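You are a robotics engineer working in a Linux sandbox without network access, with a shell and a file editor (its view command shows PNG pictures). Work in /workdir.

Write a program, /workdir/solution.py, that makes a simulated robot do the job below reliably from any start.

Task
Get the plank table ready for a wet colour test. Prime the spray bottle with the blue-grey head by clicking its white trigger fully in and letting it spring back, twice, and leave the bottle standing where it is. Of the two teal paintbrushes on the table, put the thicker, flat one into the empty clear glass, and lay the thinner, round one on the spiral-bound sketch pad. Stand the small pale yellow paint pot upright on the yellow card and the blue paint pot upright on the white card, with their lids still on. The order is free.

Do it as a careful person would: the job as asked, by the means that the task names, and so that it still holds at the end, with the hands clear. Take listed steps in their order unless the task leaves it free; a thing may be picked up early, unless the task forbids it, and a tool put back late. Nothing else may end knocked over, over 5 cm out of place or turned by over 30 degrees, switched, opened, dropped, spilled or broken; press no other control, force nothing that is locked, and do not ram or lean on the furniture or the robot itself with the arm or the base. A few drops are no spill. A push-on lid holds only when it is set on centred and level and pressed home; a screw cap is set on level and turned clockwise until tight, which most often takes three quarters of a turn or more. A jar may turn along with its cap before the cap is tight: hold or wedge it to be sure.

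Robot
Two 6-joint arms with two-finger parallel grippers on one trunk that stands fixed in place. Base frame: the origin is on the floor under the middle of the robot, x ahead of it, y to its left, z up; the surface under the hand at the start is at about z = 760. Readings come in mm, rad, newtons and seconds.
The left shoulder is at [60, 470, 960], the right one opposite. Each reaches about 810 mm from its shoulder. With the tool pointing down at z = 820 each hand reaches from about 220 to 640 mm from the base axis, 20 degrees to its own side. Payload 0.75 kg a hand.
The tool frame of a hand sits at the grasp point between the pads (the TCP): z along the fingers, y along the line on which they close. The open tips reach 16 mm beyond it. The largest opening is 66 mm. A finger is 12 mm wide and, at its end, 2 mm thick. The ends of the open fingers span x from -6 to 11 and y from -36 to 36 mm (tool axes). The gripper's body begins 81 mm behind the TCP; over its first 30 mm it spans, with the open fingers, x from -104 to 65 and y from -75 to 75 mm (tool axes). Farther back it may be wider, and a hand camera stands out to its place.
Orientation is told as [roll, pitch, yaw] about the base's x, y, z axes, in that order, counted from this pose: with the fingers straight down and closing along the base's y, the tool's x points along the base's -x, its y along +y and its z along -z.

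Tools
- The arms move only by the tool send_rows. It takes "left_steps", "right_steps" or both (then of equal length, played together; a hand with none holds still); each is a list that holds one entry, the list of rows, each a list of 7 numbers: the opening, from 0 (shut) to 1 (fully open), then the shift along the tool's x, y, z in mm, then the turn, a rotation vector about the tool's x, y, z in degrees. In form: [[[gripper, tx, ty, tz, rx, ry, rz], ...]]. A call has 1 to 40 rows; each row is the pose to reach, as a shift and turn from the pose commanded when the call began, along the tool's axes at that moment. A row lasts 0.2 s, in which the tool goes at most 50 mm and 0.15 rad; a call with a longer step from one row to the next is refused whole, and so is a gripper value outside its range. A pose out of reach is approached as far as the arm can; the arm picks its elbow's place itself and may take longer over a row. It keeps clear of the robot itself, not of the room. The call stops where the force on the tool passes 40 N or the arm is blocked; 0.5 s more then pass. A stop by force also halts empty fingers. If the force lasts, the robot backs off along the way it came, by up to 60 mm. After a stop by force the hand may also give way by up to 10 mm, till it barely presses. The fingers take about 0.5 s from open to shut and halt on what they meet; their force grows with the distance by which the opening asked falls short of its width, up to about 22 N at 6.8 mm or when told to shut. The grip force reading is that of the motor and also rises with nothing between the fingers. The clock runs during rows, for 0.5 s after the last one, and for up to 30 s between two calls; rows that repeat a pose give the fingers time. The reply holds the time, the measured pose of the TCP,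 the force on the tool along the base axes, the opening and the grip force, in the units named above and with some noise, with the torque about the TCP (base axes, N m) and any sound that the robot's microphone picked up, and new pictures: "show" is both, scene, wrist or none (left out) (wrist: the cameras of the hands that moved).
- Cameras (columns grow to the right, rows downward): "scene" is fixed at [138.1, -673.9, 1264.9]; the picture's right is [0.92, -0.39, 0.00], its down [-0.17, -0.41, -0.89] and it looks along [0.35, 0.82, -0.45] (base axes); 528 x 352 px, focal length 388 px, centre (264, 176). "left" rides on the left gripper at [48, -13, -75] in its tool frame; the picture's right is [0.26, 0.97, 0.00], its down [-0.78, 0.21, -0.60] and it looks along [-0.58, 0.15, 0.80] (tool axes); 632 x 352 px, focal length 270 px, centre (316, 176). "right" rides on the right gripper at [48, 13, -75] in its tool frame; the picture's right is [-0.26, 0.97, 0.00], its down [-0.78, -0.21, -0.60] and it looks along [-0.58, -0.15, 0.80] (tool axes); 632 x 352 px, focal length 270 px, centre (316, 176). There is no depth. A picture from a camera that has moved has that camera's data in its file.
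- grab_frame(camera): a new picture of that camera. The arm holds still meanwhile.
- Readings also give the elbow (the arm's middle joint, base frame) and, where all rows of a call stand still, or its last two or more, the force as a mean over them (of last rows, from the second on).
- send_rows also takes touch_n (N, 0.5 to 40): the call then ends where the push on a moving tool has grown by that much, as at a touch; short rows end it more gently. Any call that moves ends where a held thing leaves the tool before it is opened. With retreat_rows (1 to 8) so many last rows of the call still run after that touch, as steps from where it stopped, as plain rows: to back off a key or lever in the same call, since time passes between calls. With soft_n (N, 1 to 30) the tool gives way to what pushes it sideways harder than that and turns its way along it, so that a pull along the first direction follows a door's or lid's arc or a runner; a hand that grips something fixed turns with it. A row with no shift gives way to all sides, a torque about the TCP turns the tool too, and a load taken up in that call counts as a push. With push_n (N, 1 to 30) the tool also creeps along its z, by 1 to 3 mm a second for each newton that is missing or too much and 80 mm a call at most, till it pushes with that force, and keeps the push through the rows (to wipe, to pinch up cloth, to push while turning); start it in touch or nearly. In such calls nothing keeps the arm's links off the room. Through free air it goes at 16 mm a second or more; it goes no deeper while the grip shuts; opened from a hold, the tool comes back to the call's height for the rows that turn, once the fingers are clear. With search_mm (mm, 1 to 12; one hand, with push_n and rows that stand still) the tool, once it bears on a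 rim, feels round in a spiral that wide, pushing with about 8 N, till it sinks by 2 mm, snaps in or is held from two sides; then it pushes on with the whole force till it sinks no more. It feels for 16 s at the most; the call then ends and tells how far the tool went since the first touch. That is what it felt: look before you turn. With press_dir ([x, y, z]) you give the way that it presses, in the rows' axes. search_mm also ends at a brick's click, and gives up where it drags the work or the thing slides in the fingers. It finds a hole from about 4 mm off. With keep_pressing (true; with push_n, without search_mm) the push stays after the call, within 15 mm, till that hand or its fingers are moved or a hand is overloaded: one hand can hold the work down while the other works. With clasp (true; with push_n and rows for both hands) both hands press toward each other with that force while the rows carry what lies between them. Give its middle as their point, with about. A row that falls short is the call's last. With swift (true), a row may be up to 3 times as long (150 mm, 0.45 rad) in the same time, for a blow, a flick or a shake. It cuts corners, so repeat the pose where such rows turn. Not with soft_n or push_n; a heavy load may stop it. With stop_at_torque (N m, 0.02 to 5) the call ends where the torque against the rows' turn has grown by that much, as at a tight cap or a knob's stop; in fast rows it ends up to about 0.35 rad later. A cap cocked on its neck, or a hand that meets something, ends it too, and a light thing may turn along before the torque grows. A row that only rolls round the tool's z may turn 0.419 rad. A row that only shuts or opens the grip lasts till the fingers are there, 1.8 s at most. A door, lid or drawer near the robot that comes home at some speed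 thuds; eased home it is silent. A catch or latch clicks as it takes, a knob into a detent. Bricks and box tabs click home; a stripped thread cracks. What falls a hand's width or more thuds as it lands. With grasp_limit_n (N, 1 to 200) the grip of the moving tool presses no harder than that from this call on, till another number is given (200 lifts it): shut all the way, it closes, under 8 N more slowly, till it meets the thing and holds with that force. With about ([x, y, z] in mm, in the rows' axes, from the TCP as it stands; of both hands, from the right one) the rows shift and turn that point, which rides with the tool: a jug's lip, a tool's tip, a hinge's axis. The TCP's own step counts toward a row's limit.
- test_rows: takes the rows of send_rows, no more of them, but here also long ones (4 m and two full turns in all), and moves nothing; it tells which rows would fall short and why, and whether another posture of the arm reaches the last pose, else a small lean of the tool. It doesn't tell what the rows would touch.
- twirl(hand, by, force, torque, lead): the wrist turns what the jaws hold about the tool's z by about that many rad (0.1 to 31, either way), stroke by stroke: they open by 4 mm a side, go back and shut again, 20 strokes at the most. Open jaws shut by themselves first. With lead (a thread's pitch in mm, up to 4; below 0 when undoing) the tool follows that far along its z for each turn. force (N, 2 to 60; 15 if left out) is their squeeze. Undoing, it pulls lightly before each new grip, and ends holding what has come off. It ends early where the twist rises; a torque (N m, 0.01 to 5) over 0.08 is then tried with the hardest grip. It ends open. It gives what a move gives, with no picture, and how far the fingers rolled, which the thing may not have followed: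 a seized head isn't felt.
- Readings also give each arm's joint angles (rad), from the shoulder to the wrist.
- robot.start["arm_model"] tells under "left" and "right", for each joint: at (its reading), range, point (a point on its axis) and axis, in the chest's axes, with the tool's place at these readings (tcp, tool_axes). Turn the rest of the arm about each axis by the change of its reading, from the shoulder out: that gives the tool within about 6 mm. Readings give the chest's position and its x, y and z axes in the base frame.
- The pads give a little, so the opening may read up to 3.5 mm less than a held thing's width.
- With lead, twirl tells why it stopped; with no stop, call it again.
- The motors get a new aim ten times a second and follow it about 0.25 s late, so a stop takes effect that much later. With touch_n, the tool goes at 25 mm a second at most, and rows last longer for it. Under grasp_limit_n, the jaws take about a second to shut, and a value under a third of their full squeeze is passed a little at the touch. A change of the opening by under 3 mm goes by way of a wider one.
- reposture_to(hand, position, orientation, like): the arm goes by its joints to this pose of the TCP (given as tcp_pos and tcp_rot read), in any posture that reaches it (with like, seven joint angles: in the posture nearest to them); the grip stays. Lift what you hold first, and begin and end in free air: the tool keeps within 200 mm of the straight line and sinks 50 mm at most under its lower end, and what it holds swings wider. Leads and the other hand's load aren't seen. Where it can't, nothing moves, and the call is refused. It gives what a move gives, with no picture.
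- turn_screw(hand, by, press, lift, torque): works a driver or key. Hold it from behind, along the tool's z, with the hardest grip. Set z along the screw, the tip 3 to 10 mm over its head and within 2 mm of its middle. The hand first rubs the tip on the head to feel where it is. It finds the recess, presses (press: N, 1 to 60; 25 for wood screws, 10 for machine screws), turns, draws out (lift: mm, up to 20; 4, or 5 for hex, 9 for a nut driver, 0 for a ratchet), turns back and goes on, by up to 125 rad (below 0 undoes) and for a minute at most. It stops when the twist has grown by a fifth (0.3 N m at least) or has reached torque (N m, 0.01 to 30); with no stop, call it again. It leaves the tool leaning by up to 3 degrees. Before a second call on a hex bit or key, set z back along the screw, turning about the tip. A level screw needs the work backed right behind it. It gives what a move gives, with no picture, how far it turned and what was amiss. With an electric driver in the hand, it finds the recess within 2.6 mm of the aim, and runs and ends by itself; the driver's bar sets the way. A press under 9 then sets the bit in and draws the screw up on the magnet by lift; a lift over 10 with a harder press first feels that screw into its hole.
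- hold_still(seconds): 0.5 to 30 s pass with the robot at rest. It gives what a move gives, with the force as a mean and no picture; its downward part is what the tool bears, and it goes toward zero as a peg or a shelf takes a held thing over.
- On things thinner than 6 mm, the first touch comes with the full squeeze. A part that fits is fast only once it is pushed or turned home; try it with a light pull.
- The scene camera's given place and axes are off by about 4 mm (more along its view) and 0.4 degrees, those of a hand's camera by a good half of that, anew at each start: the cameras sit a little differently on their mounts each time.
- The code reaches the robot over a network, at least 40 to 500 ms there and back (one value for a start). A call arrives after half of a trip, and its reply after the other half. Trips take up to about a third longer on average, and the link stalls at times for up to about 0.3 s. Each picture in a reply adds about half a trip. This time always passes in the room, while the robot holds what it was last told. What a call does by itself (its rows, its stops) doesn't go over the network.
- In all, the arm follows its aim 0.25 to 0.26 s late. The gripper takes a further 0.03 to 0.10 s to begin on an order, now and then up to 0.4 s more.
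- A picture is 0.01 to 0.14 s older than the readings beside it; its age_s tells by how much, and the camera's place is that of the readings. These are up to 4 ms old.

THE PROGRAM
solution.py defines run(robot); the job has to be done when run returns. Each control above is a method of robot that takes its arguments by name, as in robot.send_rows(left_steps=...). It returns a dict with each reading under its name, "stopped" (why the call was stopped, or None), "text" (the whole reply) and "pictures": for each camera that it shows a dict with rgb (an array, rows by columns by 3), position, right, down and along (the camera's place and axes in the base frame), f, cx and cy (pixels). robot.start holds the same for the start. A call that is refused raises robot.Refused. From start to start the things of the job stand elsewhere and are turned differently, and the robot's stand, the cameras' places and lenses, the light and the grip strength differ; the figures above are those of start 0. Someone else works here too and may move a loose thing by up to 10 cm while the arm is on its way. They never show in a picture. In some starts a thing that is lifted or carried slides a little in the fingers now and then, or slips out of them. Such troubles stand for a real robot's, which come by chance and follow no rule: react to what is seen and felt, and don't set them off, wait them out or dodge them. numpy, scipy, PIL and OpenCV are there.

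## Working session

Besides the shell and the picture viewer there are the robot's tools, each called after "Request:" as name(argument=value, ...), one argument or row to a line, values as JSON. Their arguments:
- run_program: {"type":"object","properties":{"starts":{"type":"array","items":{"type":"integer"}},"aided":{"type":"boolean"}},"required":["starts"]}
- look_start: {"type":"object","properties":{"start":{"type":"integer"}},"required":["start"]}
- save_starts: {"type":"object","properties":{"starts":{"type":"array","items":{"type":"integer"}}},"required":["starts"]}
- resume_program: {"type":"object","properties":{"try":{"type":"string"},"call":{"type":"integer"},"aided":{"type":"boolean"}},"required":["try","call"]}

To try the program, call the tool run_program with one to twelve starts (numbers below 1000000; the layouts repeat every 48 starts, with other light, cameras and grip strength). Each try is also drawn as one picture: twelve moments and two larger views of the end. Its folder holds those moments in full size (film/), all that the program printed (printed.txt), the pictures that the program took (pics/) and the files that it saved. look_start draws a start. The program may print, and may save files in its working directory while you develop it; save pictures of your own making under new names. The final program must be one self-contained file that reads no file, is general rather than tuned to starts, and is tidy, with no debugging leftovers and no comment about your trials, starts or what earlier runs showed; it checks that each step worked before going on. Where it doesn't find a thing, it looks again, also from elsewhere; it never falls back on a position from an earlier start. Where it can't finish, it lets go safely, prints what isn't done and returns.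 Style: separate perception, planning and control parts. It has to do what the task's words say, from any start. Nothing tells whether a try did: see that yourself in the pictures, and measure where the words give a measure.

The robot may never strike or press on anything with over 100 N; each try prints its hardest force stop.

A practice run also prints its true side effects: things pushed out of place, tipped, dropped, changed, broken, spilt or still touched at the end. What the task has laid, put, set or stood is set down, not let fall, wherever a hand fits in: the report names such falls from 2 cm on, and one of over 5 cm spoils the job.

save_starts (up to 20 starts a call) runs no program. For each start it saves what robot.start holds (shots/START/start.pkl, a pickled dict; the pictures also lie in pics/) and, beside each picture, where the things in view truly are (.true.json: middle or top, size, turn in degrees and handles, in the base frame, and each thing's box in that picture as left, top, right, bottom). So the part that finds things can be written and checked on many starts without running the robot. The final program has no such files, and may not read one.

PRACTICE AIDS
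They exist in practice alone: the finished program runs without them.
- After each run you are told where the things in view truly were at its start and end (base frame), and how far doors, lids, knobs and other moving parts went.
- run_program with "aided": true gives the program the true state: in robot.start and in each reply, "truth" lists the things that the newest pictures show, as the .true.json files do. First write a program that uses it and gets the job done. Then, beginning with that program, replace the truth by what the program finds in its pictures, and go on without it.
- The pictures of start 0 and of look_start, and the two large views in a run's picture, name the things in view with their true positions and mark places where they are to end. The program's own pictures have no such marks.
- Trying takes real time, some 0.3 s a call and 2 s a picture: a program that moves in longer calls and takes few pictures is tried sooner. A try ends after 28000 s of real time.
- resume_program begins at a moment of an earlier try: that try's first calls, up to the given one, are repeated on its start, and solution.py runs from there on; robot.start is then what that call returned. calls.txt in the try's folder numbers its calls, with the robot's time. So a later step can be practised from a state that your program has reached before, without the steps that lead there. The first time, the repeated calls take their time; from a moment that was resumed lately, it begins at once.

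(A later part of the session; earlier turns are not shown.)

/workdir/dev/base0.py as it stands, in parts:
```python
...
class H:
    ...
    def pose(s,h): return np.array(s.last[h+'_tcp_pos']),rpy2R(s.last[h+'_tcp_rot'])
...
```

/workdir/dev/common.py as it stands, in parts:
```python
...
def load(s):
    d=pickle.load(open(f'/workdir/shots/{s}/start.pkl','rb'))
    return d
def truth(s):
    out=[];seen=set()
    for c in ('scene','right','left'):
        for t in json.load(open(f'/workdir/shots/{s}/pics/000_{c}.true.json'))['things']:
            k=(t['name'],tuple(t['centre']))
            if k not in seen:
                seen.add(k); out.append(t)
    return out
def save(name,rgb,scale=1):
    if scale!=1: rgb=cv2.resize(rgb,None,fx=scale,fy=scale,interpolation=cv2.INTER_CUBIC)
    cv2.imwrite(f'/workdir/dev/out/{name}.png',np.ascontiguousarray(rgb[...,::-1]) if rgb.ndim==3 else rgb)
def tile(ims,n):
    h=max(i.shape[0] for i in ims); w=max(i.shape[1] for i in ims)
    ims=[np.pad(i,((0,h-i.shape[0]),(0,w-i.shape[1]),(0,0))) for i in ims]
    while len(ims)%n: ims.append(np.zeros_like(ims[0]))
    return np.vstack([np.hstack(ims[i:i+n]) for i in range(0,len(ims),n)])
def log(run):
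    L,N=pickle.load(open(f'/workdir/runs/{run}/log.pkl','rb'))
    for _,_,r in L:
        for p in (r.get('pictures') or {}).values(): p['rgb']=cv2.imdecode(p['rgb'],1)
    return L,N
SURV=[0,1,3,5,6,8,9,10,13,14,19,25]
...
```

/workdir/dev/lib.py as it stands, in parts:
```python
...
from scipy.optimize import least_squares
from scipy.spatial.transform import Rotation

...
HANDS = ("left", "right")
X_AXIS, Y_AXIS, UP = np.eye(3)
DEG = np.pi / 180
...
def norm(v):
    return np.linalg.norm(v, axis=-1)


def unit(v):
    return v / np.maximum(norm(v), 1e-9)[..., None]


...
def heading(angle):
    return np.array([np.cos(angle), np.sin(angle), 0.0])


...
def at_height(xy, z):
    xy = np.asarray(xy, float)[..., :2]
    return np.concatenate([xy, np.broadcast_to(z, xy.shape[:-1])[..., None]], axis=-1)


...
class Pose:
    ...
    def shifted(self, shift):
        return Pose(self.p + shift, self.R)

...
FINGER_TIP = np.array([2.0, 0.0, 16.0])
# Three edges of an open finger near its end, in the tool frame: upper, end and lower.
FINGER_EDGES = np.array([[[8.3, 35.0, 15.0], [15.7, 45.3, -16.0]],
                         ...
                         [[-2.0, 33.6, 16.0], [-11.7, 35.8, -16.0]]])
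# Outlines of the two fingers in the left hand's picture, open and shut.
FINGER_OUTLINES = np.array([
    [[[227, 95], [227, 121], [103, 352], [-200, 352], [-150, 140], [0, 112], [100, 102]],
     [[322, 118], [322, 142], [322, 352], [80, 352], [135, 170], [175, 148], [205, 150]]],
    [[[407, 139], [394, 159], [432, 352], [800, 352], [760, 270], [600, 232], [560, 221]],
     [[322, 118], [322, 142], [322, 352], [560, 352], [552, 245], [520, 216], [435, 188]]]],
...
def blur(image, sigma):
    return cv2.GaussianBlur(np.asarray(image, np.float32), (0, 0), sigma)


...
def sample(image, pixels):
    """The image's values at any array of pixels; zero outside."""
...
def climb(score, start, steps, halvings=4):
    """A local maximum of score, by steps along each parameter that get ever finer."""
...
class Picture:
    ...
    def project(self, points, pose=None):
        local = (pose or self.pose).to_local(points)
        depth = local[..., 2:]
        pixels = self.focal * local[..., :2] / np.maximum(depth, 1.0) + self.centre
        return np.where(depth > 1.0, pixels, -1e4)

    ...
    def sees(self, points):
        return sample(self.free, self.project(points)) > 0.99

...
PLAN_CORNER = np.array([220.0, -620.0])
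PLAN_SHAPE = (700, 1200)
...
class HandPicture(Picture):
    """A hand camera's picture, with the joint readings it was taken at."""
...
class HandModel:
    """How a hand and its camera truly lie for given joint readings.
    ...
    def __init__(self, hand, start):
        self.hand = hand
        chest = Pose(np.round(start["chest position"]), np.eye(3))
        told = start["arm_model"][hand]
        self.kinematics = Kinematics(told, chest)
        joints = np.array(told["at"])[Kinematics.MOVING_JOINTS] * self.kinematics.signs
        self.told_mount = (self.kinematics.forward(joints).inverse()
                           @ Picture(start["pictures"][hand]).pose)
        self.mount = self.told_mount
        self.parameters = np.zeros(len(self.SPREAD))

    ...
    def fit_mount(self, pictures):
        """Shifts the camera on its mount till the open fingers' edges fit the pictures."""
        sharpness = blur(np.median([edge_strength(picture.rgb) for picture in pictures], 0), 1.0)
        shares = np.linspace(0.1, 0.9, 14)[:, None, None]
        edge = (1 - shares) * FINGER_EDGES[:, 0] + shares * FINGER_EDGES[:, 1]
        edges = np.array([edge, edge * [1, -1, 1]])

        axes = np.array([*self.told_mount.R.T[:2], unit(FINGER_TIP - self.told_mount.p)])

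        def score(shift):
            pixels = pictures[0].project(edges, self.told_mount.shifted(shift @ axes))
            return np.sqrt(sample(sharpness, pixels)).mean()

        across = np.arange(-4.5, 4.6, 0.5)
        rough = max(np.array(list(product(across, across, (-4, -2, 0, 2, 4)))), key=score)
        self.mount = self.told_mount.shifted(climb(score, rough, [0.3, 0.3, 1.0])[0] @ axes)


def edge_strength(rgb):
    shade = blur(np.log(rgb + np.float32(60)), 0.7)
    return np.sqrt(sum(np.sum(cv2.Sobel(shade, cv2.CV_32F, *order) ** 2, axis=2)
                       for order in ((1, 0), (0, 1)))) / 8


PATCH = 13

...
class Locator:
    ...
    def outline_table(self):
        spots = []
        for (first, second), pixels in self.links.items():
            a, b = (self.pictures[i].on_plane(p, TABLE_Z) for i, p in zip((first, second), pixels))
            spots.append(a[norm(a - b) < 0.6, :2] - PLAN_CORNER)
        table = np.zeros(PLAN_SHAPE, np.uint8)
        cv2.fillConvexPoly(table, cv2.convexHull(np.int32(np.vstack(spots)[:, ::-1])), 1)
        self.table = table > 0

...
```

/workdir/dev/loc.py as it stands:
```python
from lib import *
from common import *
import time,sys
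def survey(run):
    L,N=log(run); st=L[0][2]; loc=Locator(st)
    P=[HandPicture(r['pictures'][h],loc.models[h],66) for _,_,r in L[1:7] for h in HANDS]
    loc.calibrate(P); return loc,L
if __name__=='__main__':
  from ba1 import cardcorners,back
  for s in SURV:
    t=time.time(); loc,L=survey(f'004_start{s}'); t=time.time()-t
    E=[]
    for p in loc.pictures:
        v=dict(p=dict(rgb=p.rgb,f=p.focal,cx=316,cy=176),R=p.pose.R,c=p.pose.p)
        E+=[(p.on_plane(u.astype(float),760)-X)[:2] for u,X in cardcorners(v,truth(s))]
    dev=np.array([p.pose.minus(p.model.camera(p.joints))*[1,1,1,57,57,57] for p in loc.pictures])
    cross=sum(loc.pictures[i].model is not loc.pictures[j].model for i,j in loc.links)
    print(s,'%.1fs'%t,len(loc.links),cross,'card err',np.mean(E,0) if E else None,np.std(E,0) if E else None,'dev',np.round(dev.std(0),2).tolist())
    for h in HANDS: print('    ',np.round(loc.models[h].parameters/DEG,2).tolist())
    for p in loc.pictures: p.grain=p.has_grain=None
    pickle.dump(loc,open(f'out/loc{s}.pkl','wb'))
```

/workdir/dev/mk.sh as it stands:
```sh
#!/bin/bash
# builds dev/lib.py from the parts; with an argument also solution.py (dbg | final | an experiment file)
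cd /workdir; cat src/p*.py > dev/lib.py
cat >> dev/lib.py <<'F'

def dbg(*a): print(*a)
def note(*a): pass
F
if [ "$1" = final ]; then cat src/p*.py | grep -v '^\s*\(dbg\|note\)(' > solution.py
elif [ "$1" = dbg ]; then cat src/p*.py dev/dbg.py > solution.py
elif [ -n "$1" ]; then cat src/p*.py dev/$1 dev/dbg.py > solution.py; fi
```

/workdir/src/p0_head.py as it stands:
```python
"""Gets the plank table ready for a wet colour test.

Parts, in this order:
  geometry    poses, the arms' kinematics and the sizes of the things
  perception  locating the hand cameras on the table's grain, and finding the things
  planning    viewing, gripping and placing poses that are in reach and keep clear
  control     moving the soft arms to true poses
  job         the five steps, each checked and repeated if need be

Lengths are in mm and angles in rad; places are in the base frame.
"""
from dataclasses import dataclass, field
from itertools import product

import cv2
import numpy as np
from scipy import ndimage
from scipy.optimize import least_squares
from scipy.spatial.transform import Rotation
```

View /workdir/dev/out/o.png

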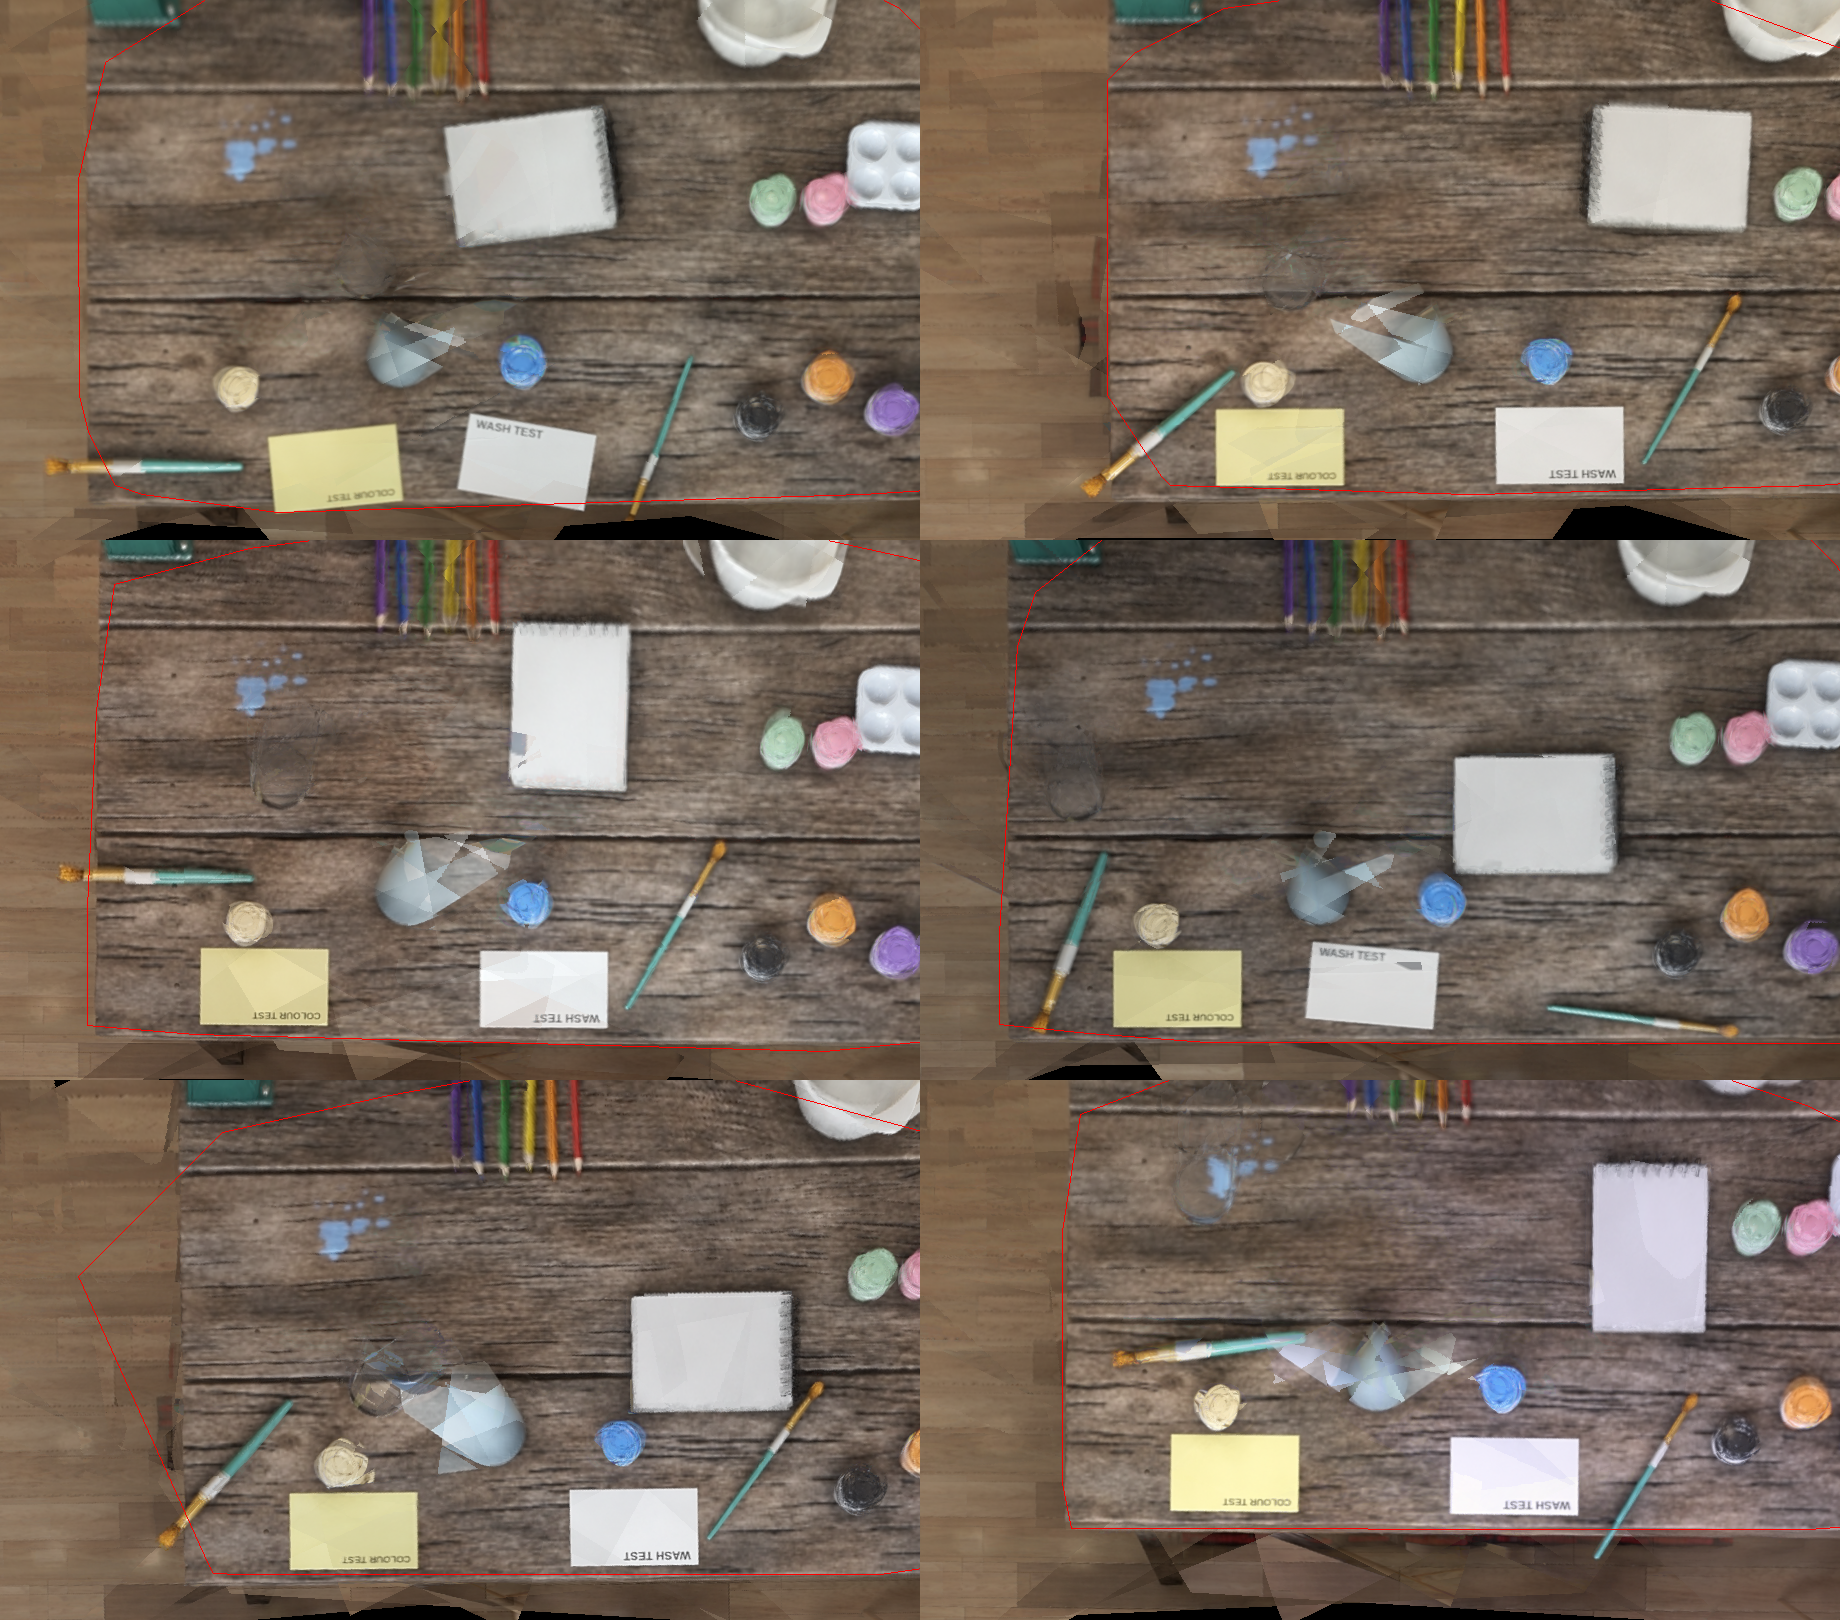

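```bash
cd /workdir/src; python3 - <<'E'
s=open('p2_locate.py').read()
a=s.index("        sharpness = blur("); b=s.index("        across = np.arange(-4.5")
s=s[:a]+"""        shade = blur(np.median([picture.rgb[..., 0] for picture in pictures], axis=0), 0.8)
        shares = np.linspace(0.1, 0.9, 14)[:, None, None]
        edge = (1 - shares) * FINGER_FACE[:-1] + shares * FINGER_FACE[1:]
        outward = np.cross(unit(np.diff(FINGER_FACE, axis=0)), Y_AXIS)
        sides = np.array([edge + 0.5 * outward, edge - 0.5 * outward])
        sides = np.stack([sides, sides * [1, -1, 1]], axis=1)
        axes = np.array([*self.told_mount.R.T[:2], unit(FINGER_TIP - self.told_mount.p)])

        def score(shift):
            outside, inside = sample(
                shade, pictures[0].project(sides, self.told_mount.shifted(shift @ axes)))
            return np.tanh((outside - inside) / 60).mean()

"""+s[b:]
s=s.replace("outward = np.cross(unit(np.diff(FINGER_FACE, axis=0)), Y_AXIS)","outward = np.cross(Y_AXIS, unit(np.diff(FINGER_FACE, axis=0)))")
a=s.index("# Three edges of an open"); b=s.index("# Outlines of the two fingers")
s=s[:a]+"""# The outline of an open finger's dark inner face near its end, in the tool frame.
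FINGER_FACE = np.array([[16.5, 35.0, -16.0], [7.2, 33.5, 15.6], [-2.2, 33.5, 15.6],
                        [-11.0, 35.0, -16.0]])
"""+s[b:]
a=s.index("def edge_strength"); b=s.index("PATCH = 13")
s=s[:a]+s[b:]
s=s.replace("""        table = np.zeros(PLAN_SHAPE, np.uint8)
        cv2.fillConvexPoly(table, cv2.convexHull(np.int32(np.vstack(spots)[:, ::-1])), 1)
""","""        spots = np.vstack(spots)
        spots = spots[KDTree(spots).query_ball_point(spots, 30, return_length=True) >= 12]
        table = np.zeros(PLAN_SHAPE, np.uint8)
        cv2.fillConvexPoly(table, cv2.convexHull(np.int32(spots[:, ::-1])), 1)
""")
open('p2_locate.py','w').write(s)
s=open('p0_head.py').read()
s=s.replace("from scipy.spatial.transform","from scipy.spatial import KDTree\nfrom scipy.spatial.transform")
open('p0_head.py','w').write(s)
E
cd ../dev; ./mk.sh; cat > tips2.py <<'E'
from lib import *
from common import *
import lib
np.set_printoptions(precision=2)
S=[]
for s in SURV:
    L,N=log(f'004_start{s}')
    for h in HANDS:
        m=HandModel(h,L[0][2]); P=[HandPicture(r['pictures'][h],m,66) for _,_,r in L[1:]]
        S.append((m,P,blur(np.median([p.rgb[...,0] for p in P],0),.8)))
shares=np.linspace(0.1,0.9,14)[:,None,None]
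for it in range(3):
    for m,P,_ in S: m.fit_mount(P)
    sh=np.array([(m.mount.p)*[1,1 if m.hand=='right' else -1,1] for m,P,_ in S]); print(sh.mean(0),sh.std(0),sh[:,2])
    def sc(x):
        F=x.reshape(4,3); e=(1-shares)*F[:-1]+shares*F[1:]; o=np.cross(Y_AXIS,unit(np.diff(F,axis=0)))
        sd=np.array([e+.5*o,e-.5*o]); sd=np.stack([sd,sd*[1,-1,1]],1)
        return np.mean([np.tanh(np.subtract(*sample(g,P[0].project(sd,m.mount)))/60).mean() for m,P,g in S])
    st=np.array([[.4,.4,0],[.3,.2,.3],[.3,.2,.3],[.4,.4,0]]).ravel()
    x=lib.FINGER_FACE.ravel()
    for k in range(2): x,b=climb(sc,x,st,3)
    lib.FINGER_FACE[:]=x.reshape(4,3); print(x,b)
E
python3 tips2.py
```

```text
[ 46.38  12.31 -75.13] [1.58 1.49 2.28] [-74.42 -76.93 -74.24 -77.44 -73.56 -75.53 -78.3  -72.89 -76.48 -77.88 -76.9  -78.1  -73.13 -75.04 -70.86 -77.2  -72.99 -72.91 -72.69 -72.17 -75.26 -72.34 -77.21 -78.67]
[ 17.75  31.35 -16.     7.58  33.4   15.11  -2.5   33.45  15.49 -11.5   35.4  -16.  ] 0.4019064
[ 46.73  12.67 -75.92] [1.26 1.21 2.37] [-79.97 -76.15 -74.32 -77.25 -79.34 -75.92 -78.24 -73.13 -76.41 -78.02 -76.65 -78.12 -76.56 -73.16 -71.12 -77.37 -72.96 -73.59 -77.02 -72.62 -75.34 -72.87 -77.07 -78.9 ]
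[ 18.3   30.05 -16.     7.91  33.28  14.81  -2.5   33.4   15.19 -11.7   35.5  -16.  ] 0.4495252
[ 46.72  12.64 -75.94] [1.26 1.2  2.36] [-79.82 -76.12 -74.32 -77.23 -79.19 -75.97 -78.28 -73.29 -76.33 -78.15 -76.63 -78.43 -76.61 -73.35 -71.1  -77.4  -72.87 -73.69 -77.03 -72.61 -75.34 -72.85 -77.05 -78.84]
[ 18.4   29.85 -16.     7.91  33.28  14.81  -2.5   33.4   15.19 -11.7   35.5  -16.  ] 0.4523015
```

```bash
cd /workdir/dev; python3 -c "
from lib import *
from common import *
ims=[]
for s,h in ((0,'left'),(10,'left'),(14,'right'),(25,'right')):
    L,N=log(f'004_start{s}')
    im=np.median([r['pictures'][h]['rgb'] for _,_,r in L[1:]],0)
    ims.append(np.clip(im*2,0,255).astype(np.uint8)[:,::1 if h=='left' else -1])
save('o',tile(ims,2))
"
```

```text
(no output)
```

View /workdir/dev/out/o.png

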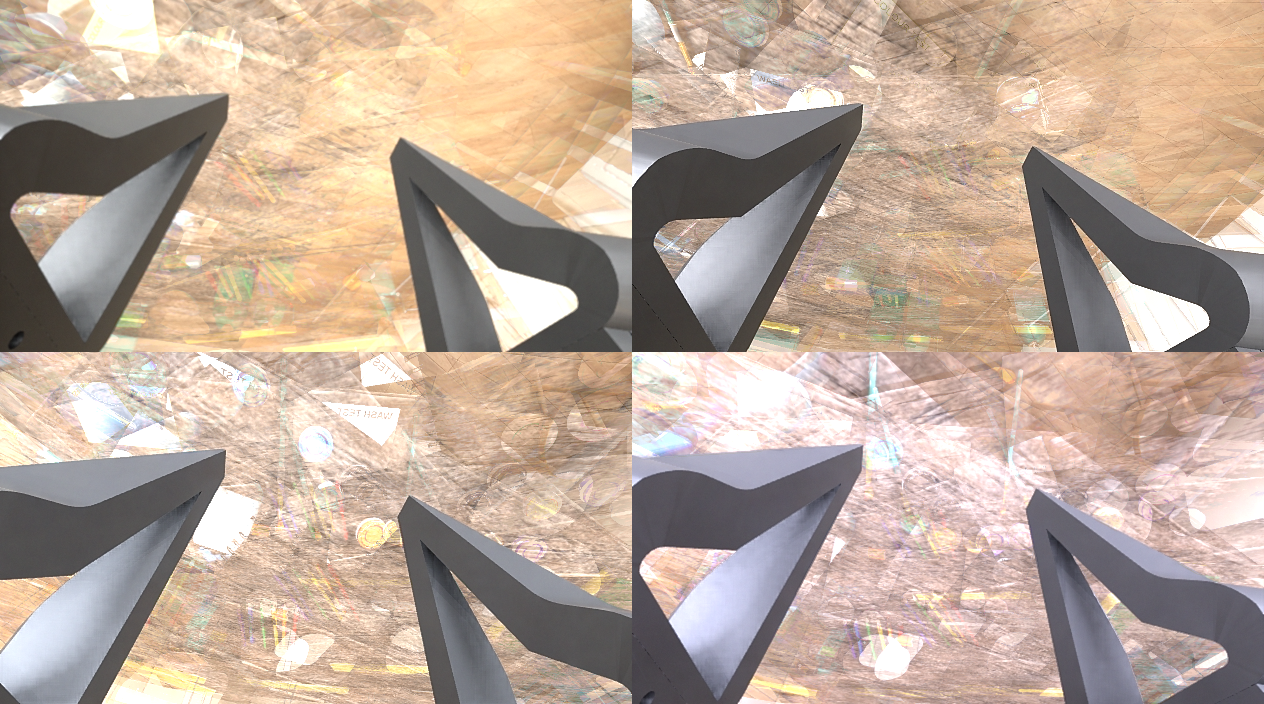

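```bash
cd /workdir/src; python3 - <<'E'
s=open('p2_locate.py').read()
a=s.index("FINGER_FACE = np"); b=s.index("# Outlines of the two fingers")
s=s[:a]+"""FINGER_FACE = np.array([[18.4, 29.9, -16.0], [7.9, 33.3, 14.8], [-2.5, 33.4, 15.2],
                        [-11.7, 35.5, -16.0]])
"""+s[b:]
s=s.replace("""        across = np.arange(-4.5, 4.6, 0.5)
        rough = max(np.array(list(product(across, across, (-4, -2, 0, 2, 4)))), key=score)""","""        across = np.arange(-5.6, 5.7, 0.7)
        rough = max(np.array(list(product(across, across, range(-10, 11, 2)))), key=score)""")
s=s.replace("[103, 352], [-200, 352], [-150, 140], [0, 112], [100, 102]]","[112, 352], [-200, 352], [-150, 110], [0, 98], [100, 97]]")
s=s.replace("[432, 352], [800, 352], [760, 270], [600, 232], [560, 221]]","[422, 352], [800, 352], [760, 250], [600, 220], [560, 212]]")
open('p2_locate.py','w').write(s)
E
cd ../dev; ./mk.sh; python3 loc.py > /dev/null; cat > col.py <<'E'
from lib import *
from common import *
from collections import defaultdict
np.set_printoptions(precision=2)
D=defaultdict(list)
def feat(c): c=np.log(np.asarray(c,float)+4); return np.array([c[0]-c[1],c[2]-c[1],c.mean()])
for s in SURV:
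    loc=pickle.load(open(f'out/loc{s}.pkl','rb')); T=truth(s)
    b=np.array([t for t in T if t['name']=='water spray bottle'][0]['centre'])-[0,12.5,0]; o=b-[485,38.5,864]
    cards=sorted([t['centre'] for t in T if t['name']=='painting card'],key=lambda c:c[1])
    pts={'wcard':cards[0],'ycard':cards[1],'pad':[t for t in T if t['name']=='sketch pad'][0]['centre'],'ypot':o+[450,200,784],'bpot':o+[470,-90,784],'black':o+[420,-315,784],'orange':o+[455,-380,784],'purple':o+[425,-440,784],'green':o+[627,-331,784],'white':o+[450,-500,784],'head':at_height(b,958),'shoulder':at_height(b,885),'water':at_height(b,790)}
    for n in('flat','round'):
        t=[t for t in T if t['name']==n+' paintbrush'][0]; d=heading(t['yaw']*DEG)
        for k,a in (('teal',35),('grey',-15),('gold',-50),('hair',-86)): pts[n+k]=np.array(t['centre'])+a*d
    for p in loc.pictures:
        g=np.argwhere(loc.table[::5,::5])*5+PLAN_CORNER; g=at_height(g,760); g=g[p.sees(g)&(norm(g-p.pose.p)<600)]
        w=np.median(sample(p.rgb,p.project(g)),0); D['wood'].append(feat(w))
        D['woodspread'].extend(feat(c)-feat(w) for c in sample(blur(p.rgb,1),p.project(g[::20])))
        for n,X in pts.items():
            X=np.array(X,float)
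            if not p.sees(X[None])[0] or norm(X-p.pose.p)>480: continue
            u=p.project(X)
            if n[:4] in('flat','roun'):
                v=sample(p.rgb,u+np.mgrid[-4:5,-4:5].reshape(2,-1).T); v=np.median(v[np.argsort(v[:,0 if n[-4:] in('gold','hair') else 1])[-15:]],0)
            else: v=np.median(sample(p.rgb,u+np.mgrid[-3:4,-3:4].reshape(2,-1).T),0)
            D[n].append(feat(v)-feat(w))
for n,v in D.items(): print(n.ljust(10),len(v),*np.percentile(v,[5,50,95],axis=0).T)
E
python3 col.py
```

```text
wood       144 [0.09 0.12 0.16] [-0.15 -0.11 -0.07] [4.44 4.63 4.79]
woodspread 36027 [-0.14 -0.    0.05] [-0.06  0.    0.14] [-0.4  -0.    0.73]
ycard      41 [-0.11 -0.1  -0.07] [-0.2  -0.17 -0.14] [0.61 0.65 0.74]
flatteal   41 [-0.62 -0.51 -0.27] [0.06 0.09 0.13] [0.27 0.41 0.8 ]
flatgrey   38 [-0.14 -0.12 -0.1 ] [0.08 0.11 0.14] [0.63 0.72 0.78]
flatgold   40 [-0.12  0.01  0.11] [-0.53 -0.25  0.01] [0.2  0.6  0.81]
flathair   39 [0.14 0.19 0.24] [-0.77 -0.69 -0.53] [0.02 0.2  0.3 ]
wcard      37 [-0.13 -0.11 -0.09] [0.07 0.1  0.13] [0.71 0.76 0.83]
black      47 [-0.13 -0.09 -0.04] [0.05 0.11 0.16] [-0.62 -0.52 -0.27]
orange     36 [0.11 0.24 0.27] [-0.58 -0.54 -0.31] [0.2  0.33 0.48]
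purple     34 [0.1  0.12 0.14] [0.55 0.58 0.62] [0.29 0.39 0.45]
green      45 [-0.3  -0.28 -0.21] [-0.05 -0.03  0.01] [0.48 0.53 0.66]
roundgrey  44 [-0.48 -0.13 -0.11] [0.06 0.09 0.11] [0.3  0.66 0.84]
roundgold  35 [-0.03  0.05  0.12] [-0.51 -0.37 -0.01] [0.15 0.29 0.78]
ypot       44 [-0.09 -0.06 -0.03] [-0.1  -0.08 -0.03] [0.62 0.65 0.73]
bpot       31 [-0.62 -0.57 -0.44] [0.37 0.43 0.49] [0.33 0.4  0.5 ]
roundteal  41 [-0.57 -0.5  -0.34] [0.04 0.07 0.09] [0.24 0.33 0.69]
shoulder   34 [-0.24 -0.14 -0.11] [0.09 0.11 0.23] [0.22 0.75 0.85]
water      29 [-0.25 -0.21 -0.12] [0.1  0.14 0.17] [0.43 0.64 0.81]
pad        37 [-0.14 -0.12 -0.09] [0.08 0.1  0.13] [0.66 0.73 0.81]
white      17 [-0.14 -0.12 -0.11] [0.09 0.1  0.11] [0.66 0.74 0.8 ]
roundhair  31 [0.13 0.2  0.26] [-0.76 -0.66 -0.36] [-0.05  0.11  0.39]
head       19 [-0.3  -0.25 -0.21] [0.23 0.26 0.3 ] [-0.2   0.1   0.31]
```

```bash
cd /workdir/dev; python3 -c "
from lib import *
from common import *
ims=[]
for s in (0,1,3,5,9,10,14,25):
    loc=pickle.load(open(f'out/loc{s}.pkl','rb')); T=truth(s)
    g=np.array([t for t in T if t['name']=='mixing glass'][0]['centre'])
    for p in loc.pictures[0::2]:
        u=p.project(g); im=cv2.getRectSubPix(p.rgb,(100,100),tuple(u.tolist()))
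        ims.append(cv2.resize(im,None,fx=2.4,fy=2.4,interpolation=cv2.INTER_CUBIC))
save('o',tile(ims,6).transpose(1,0,2))
"
```

```text
(no output)
```

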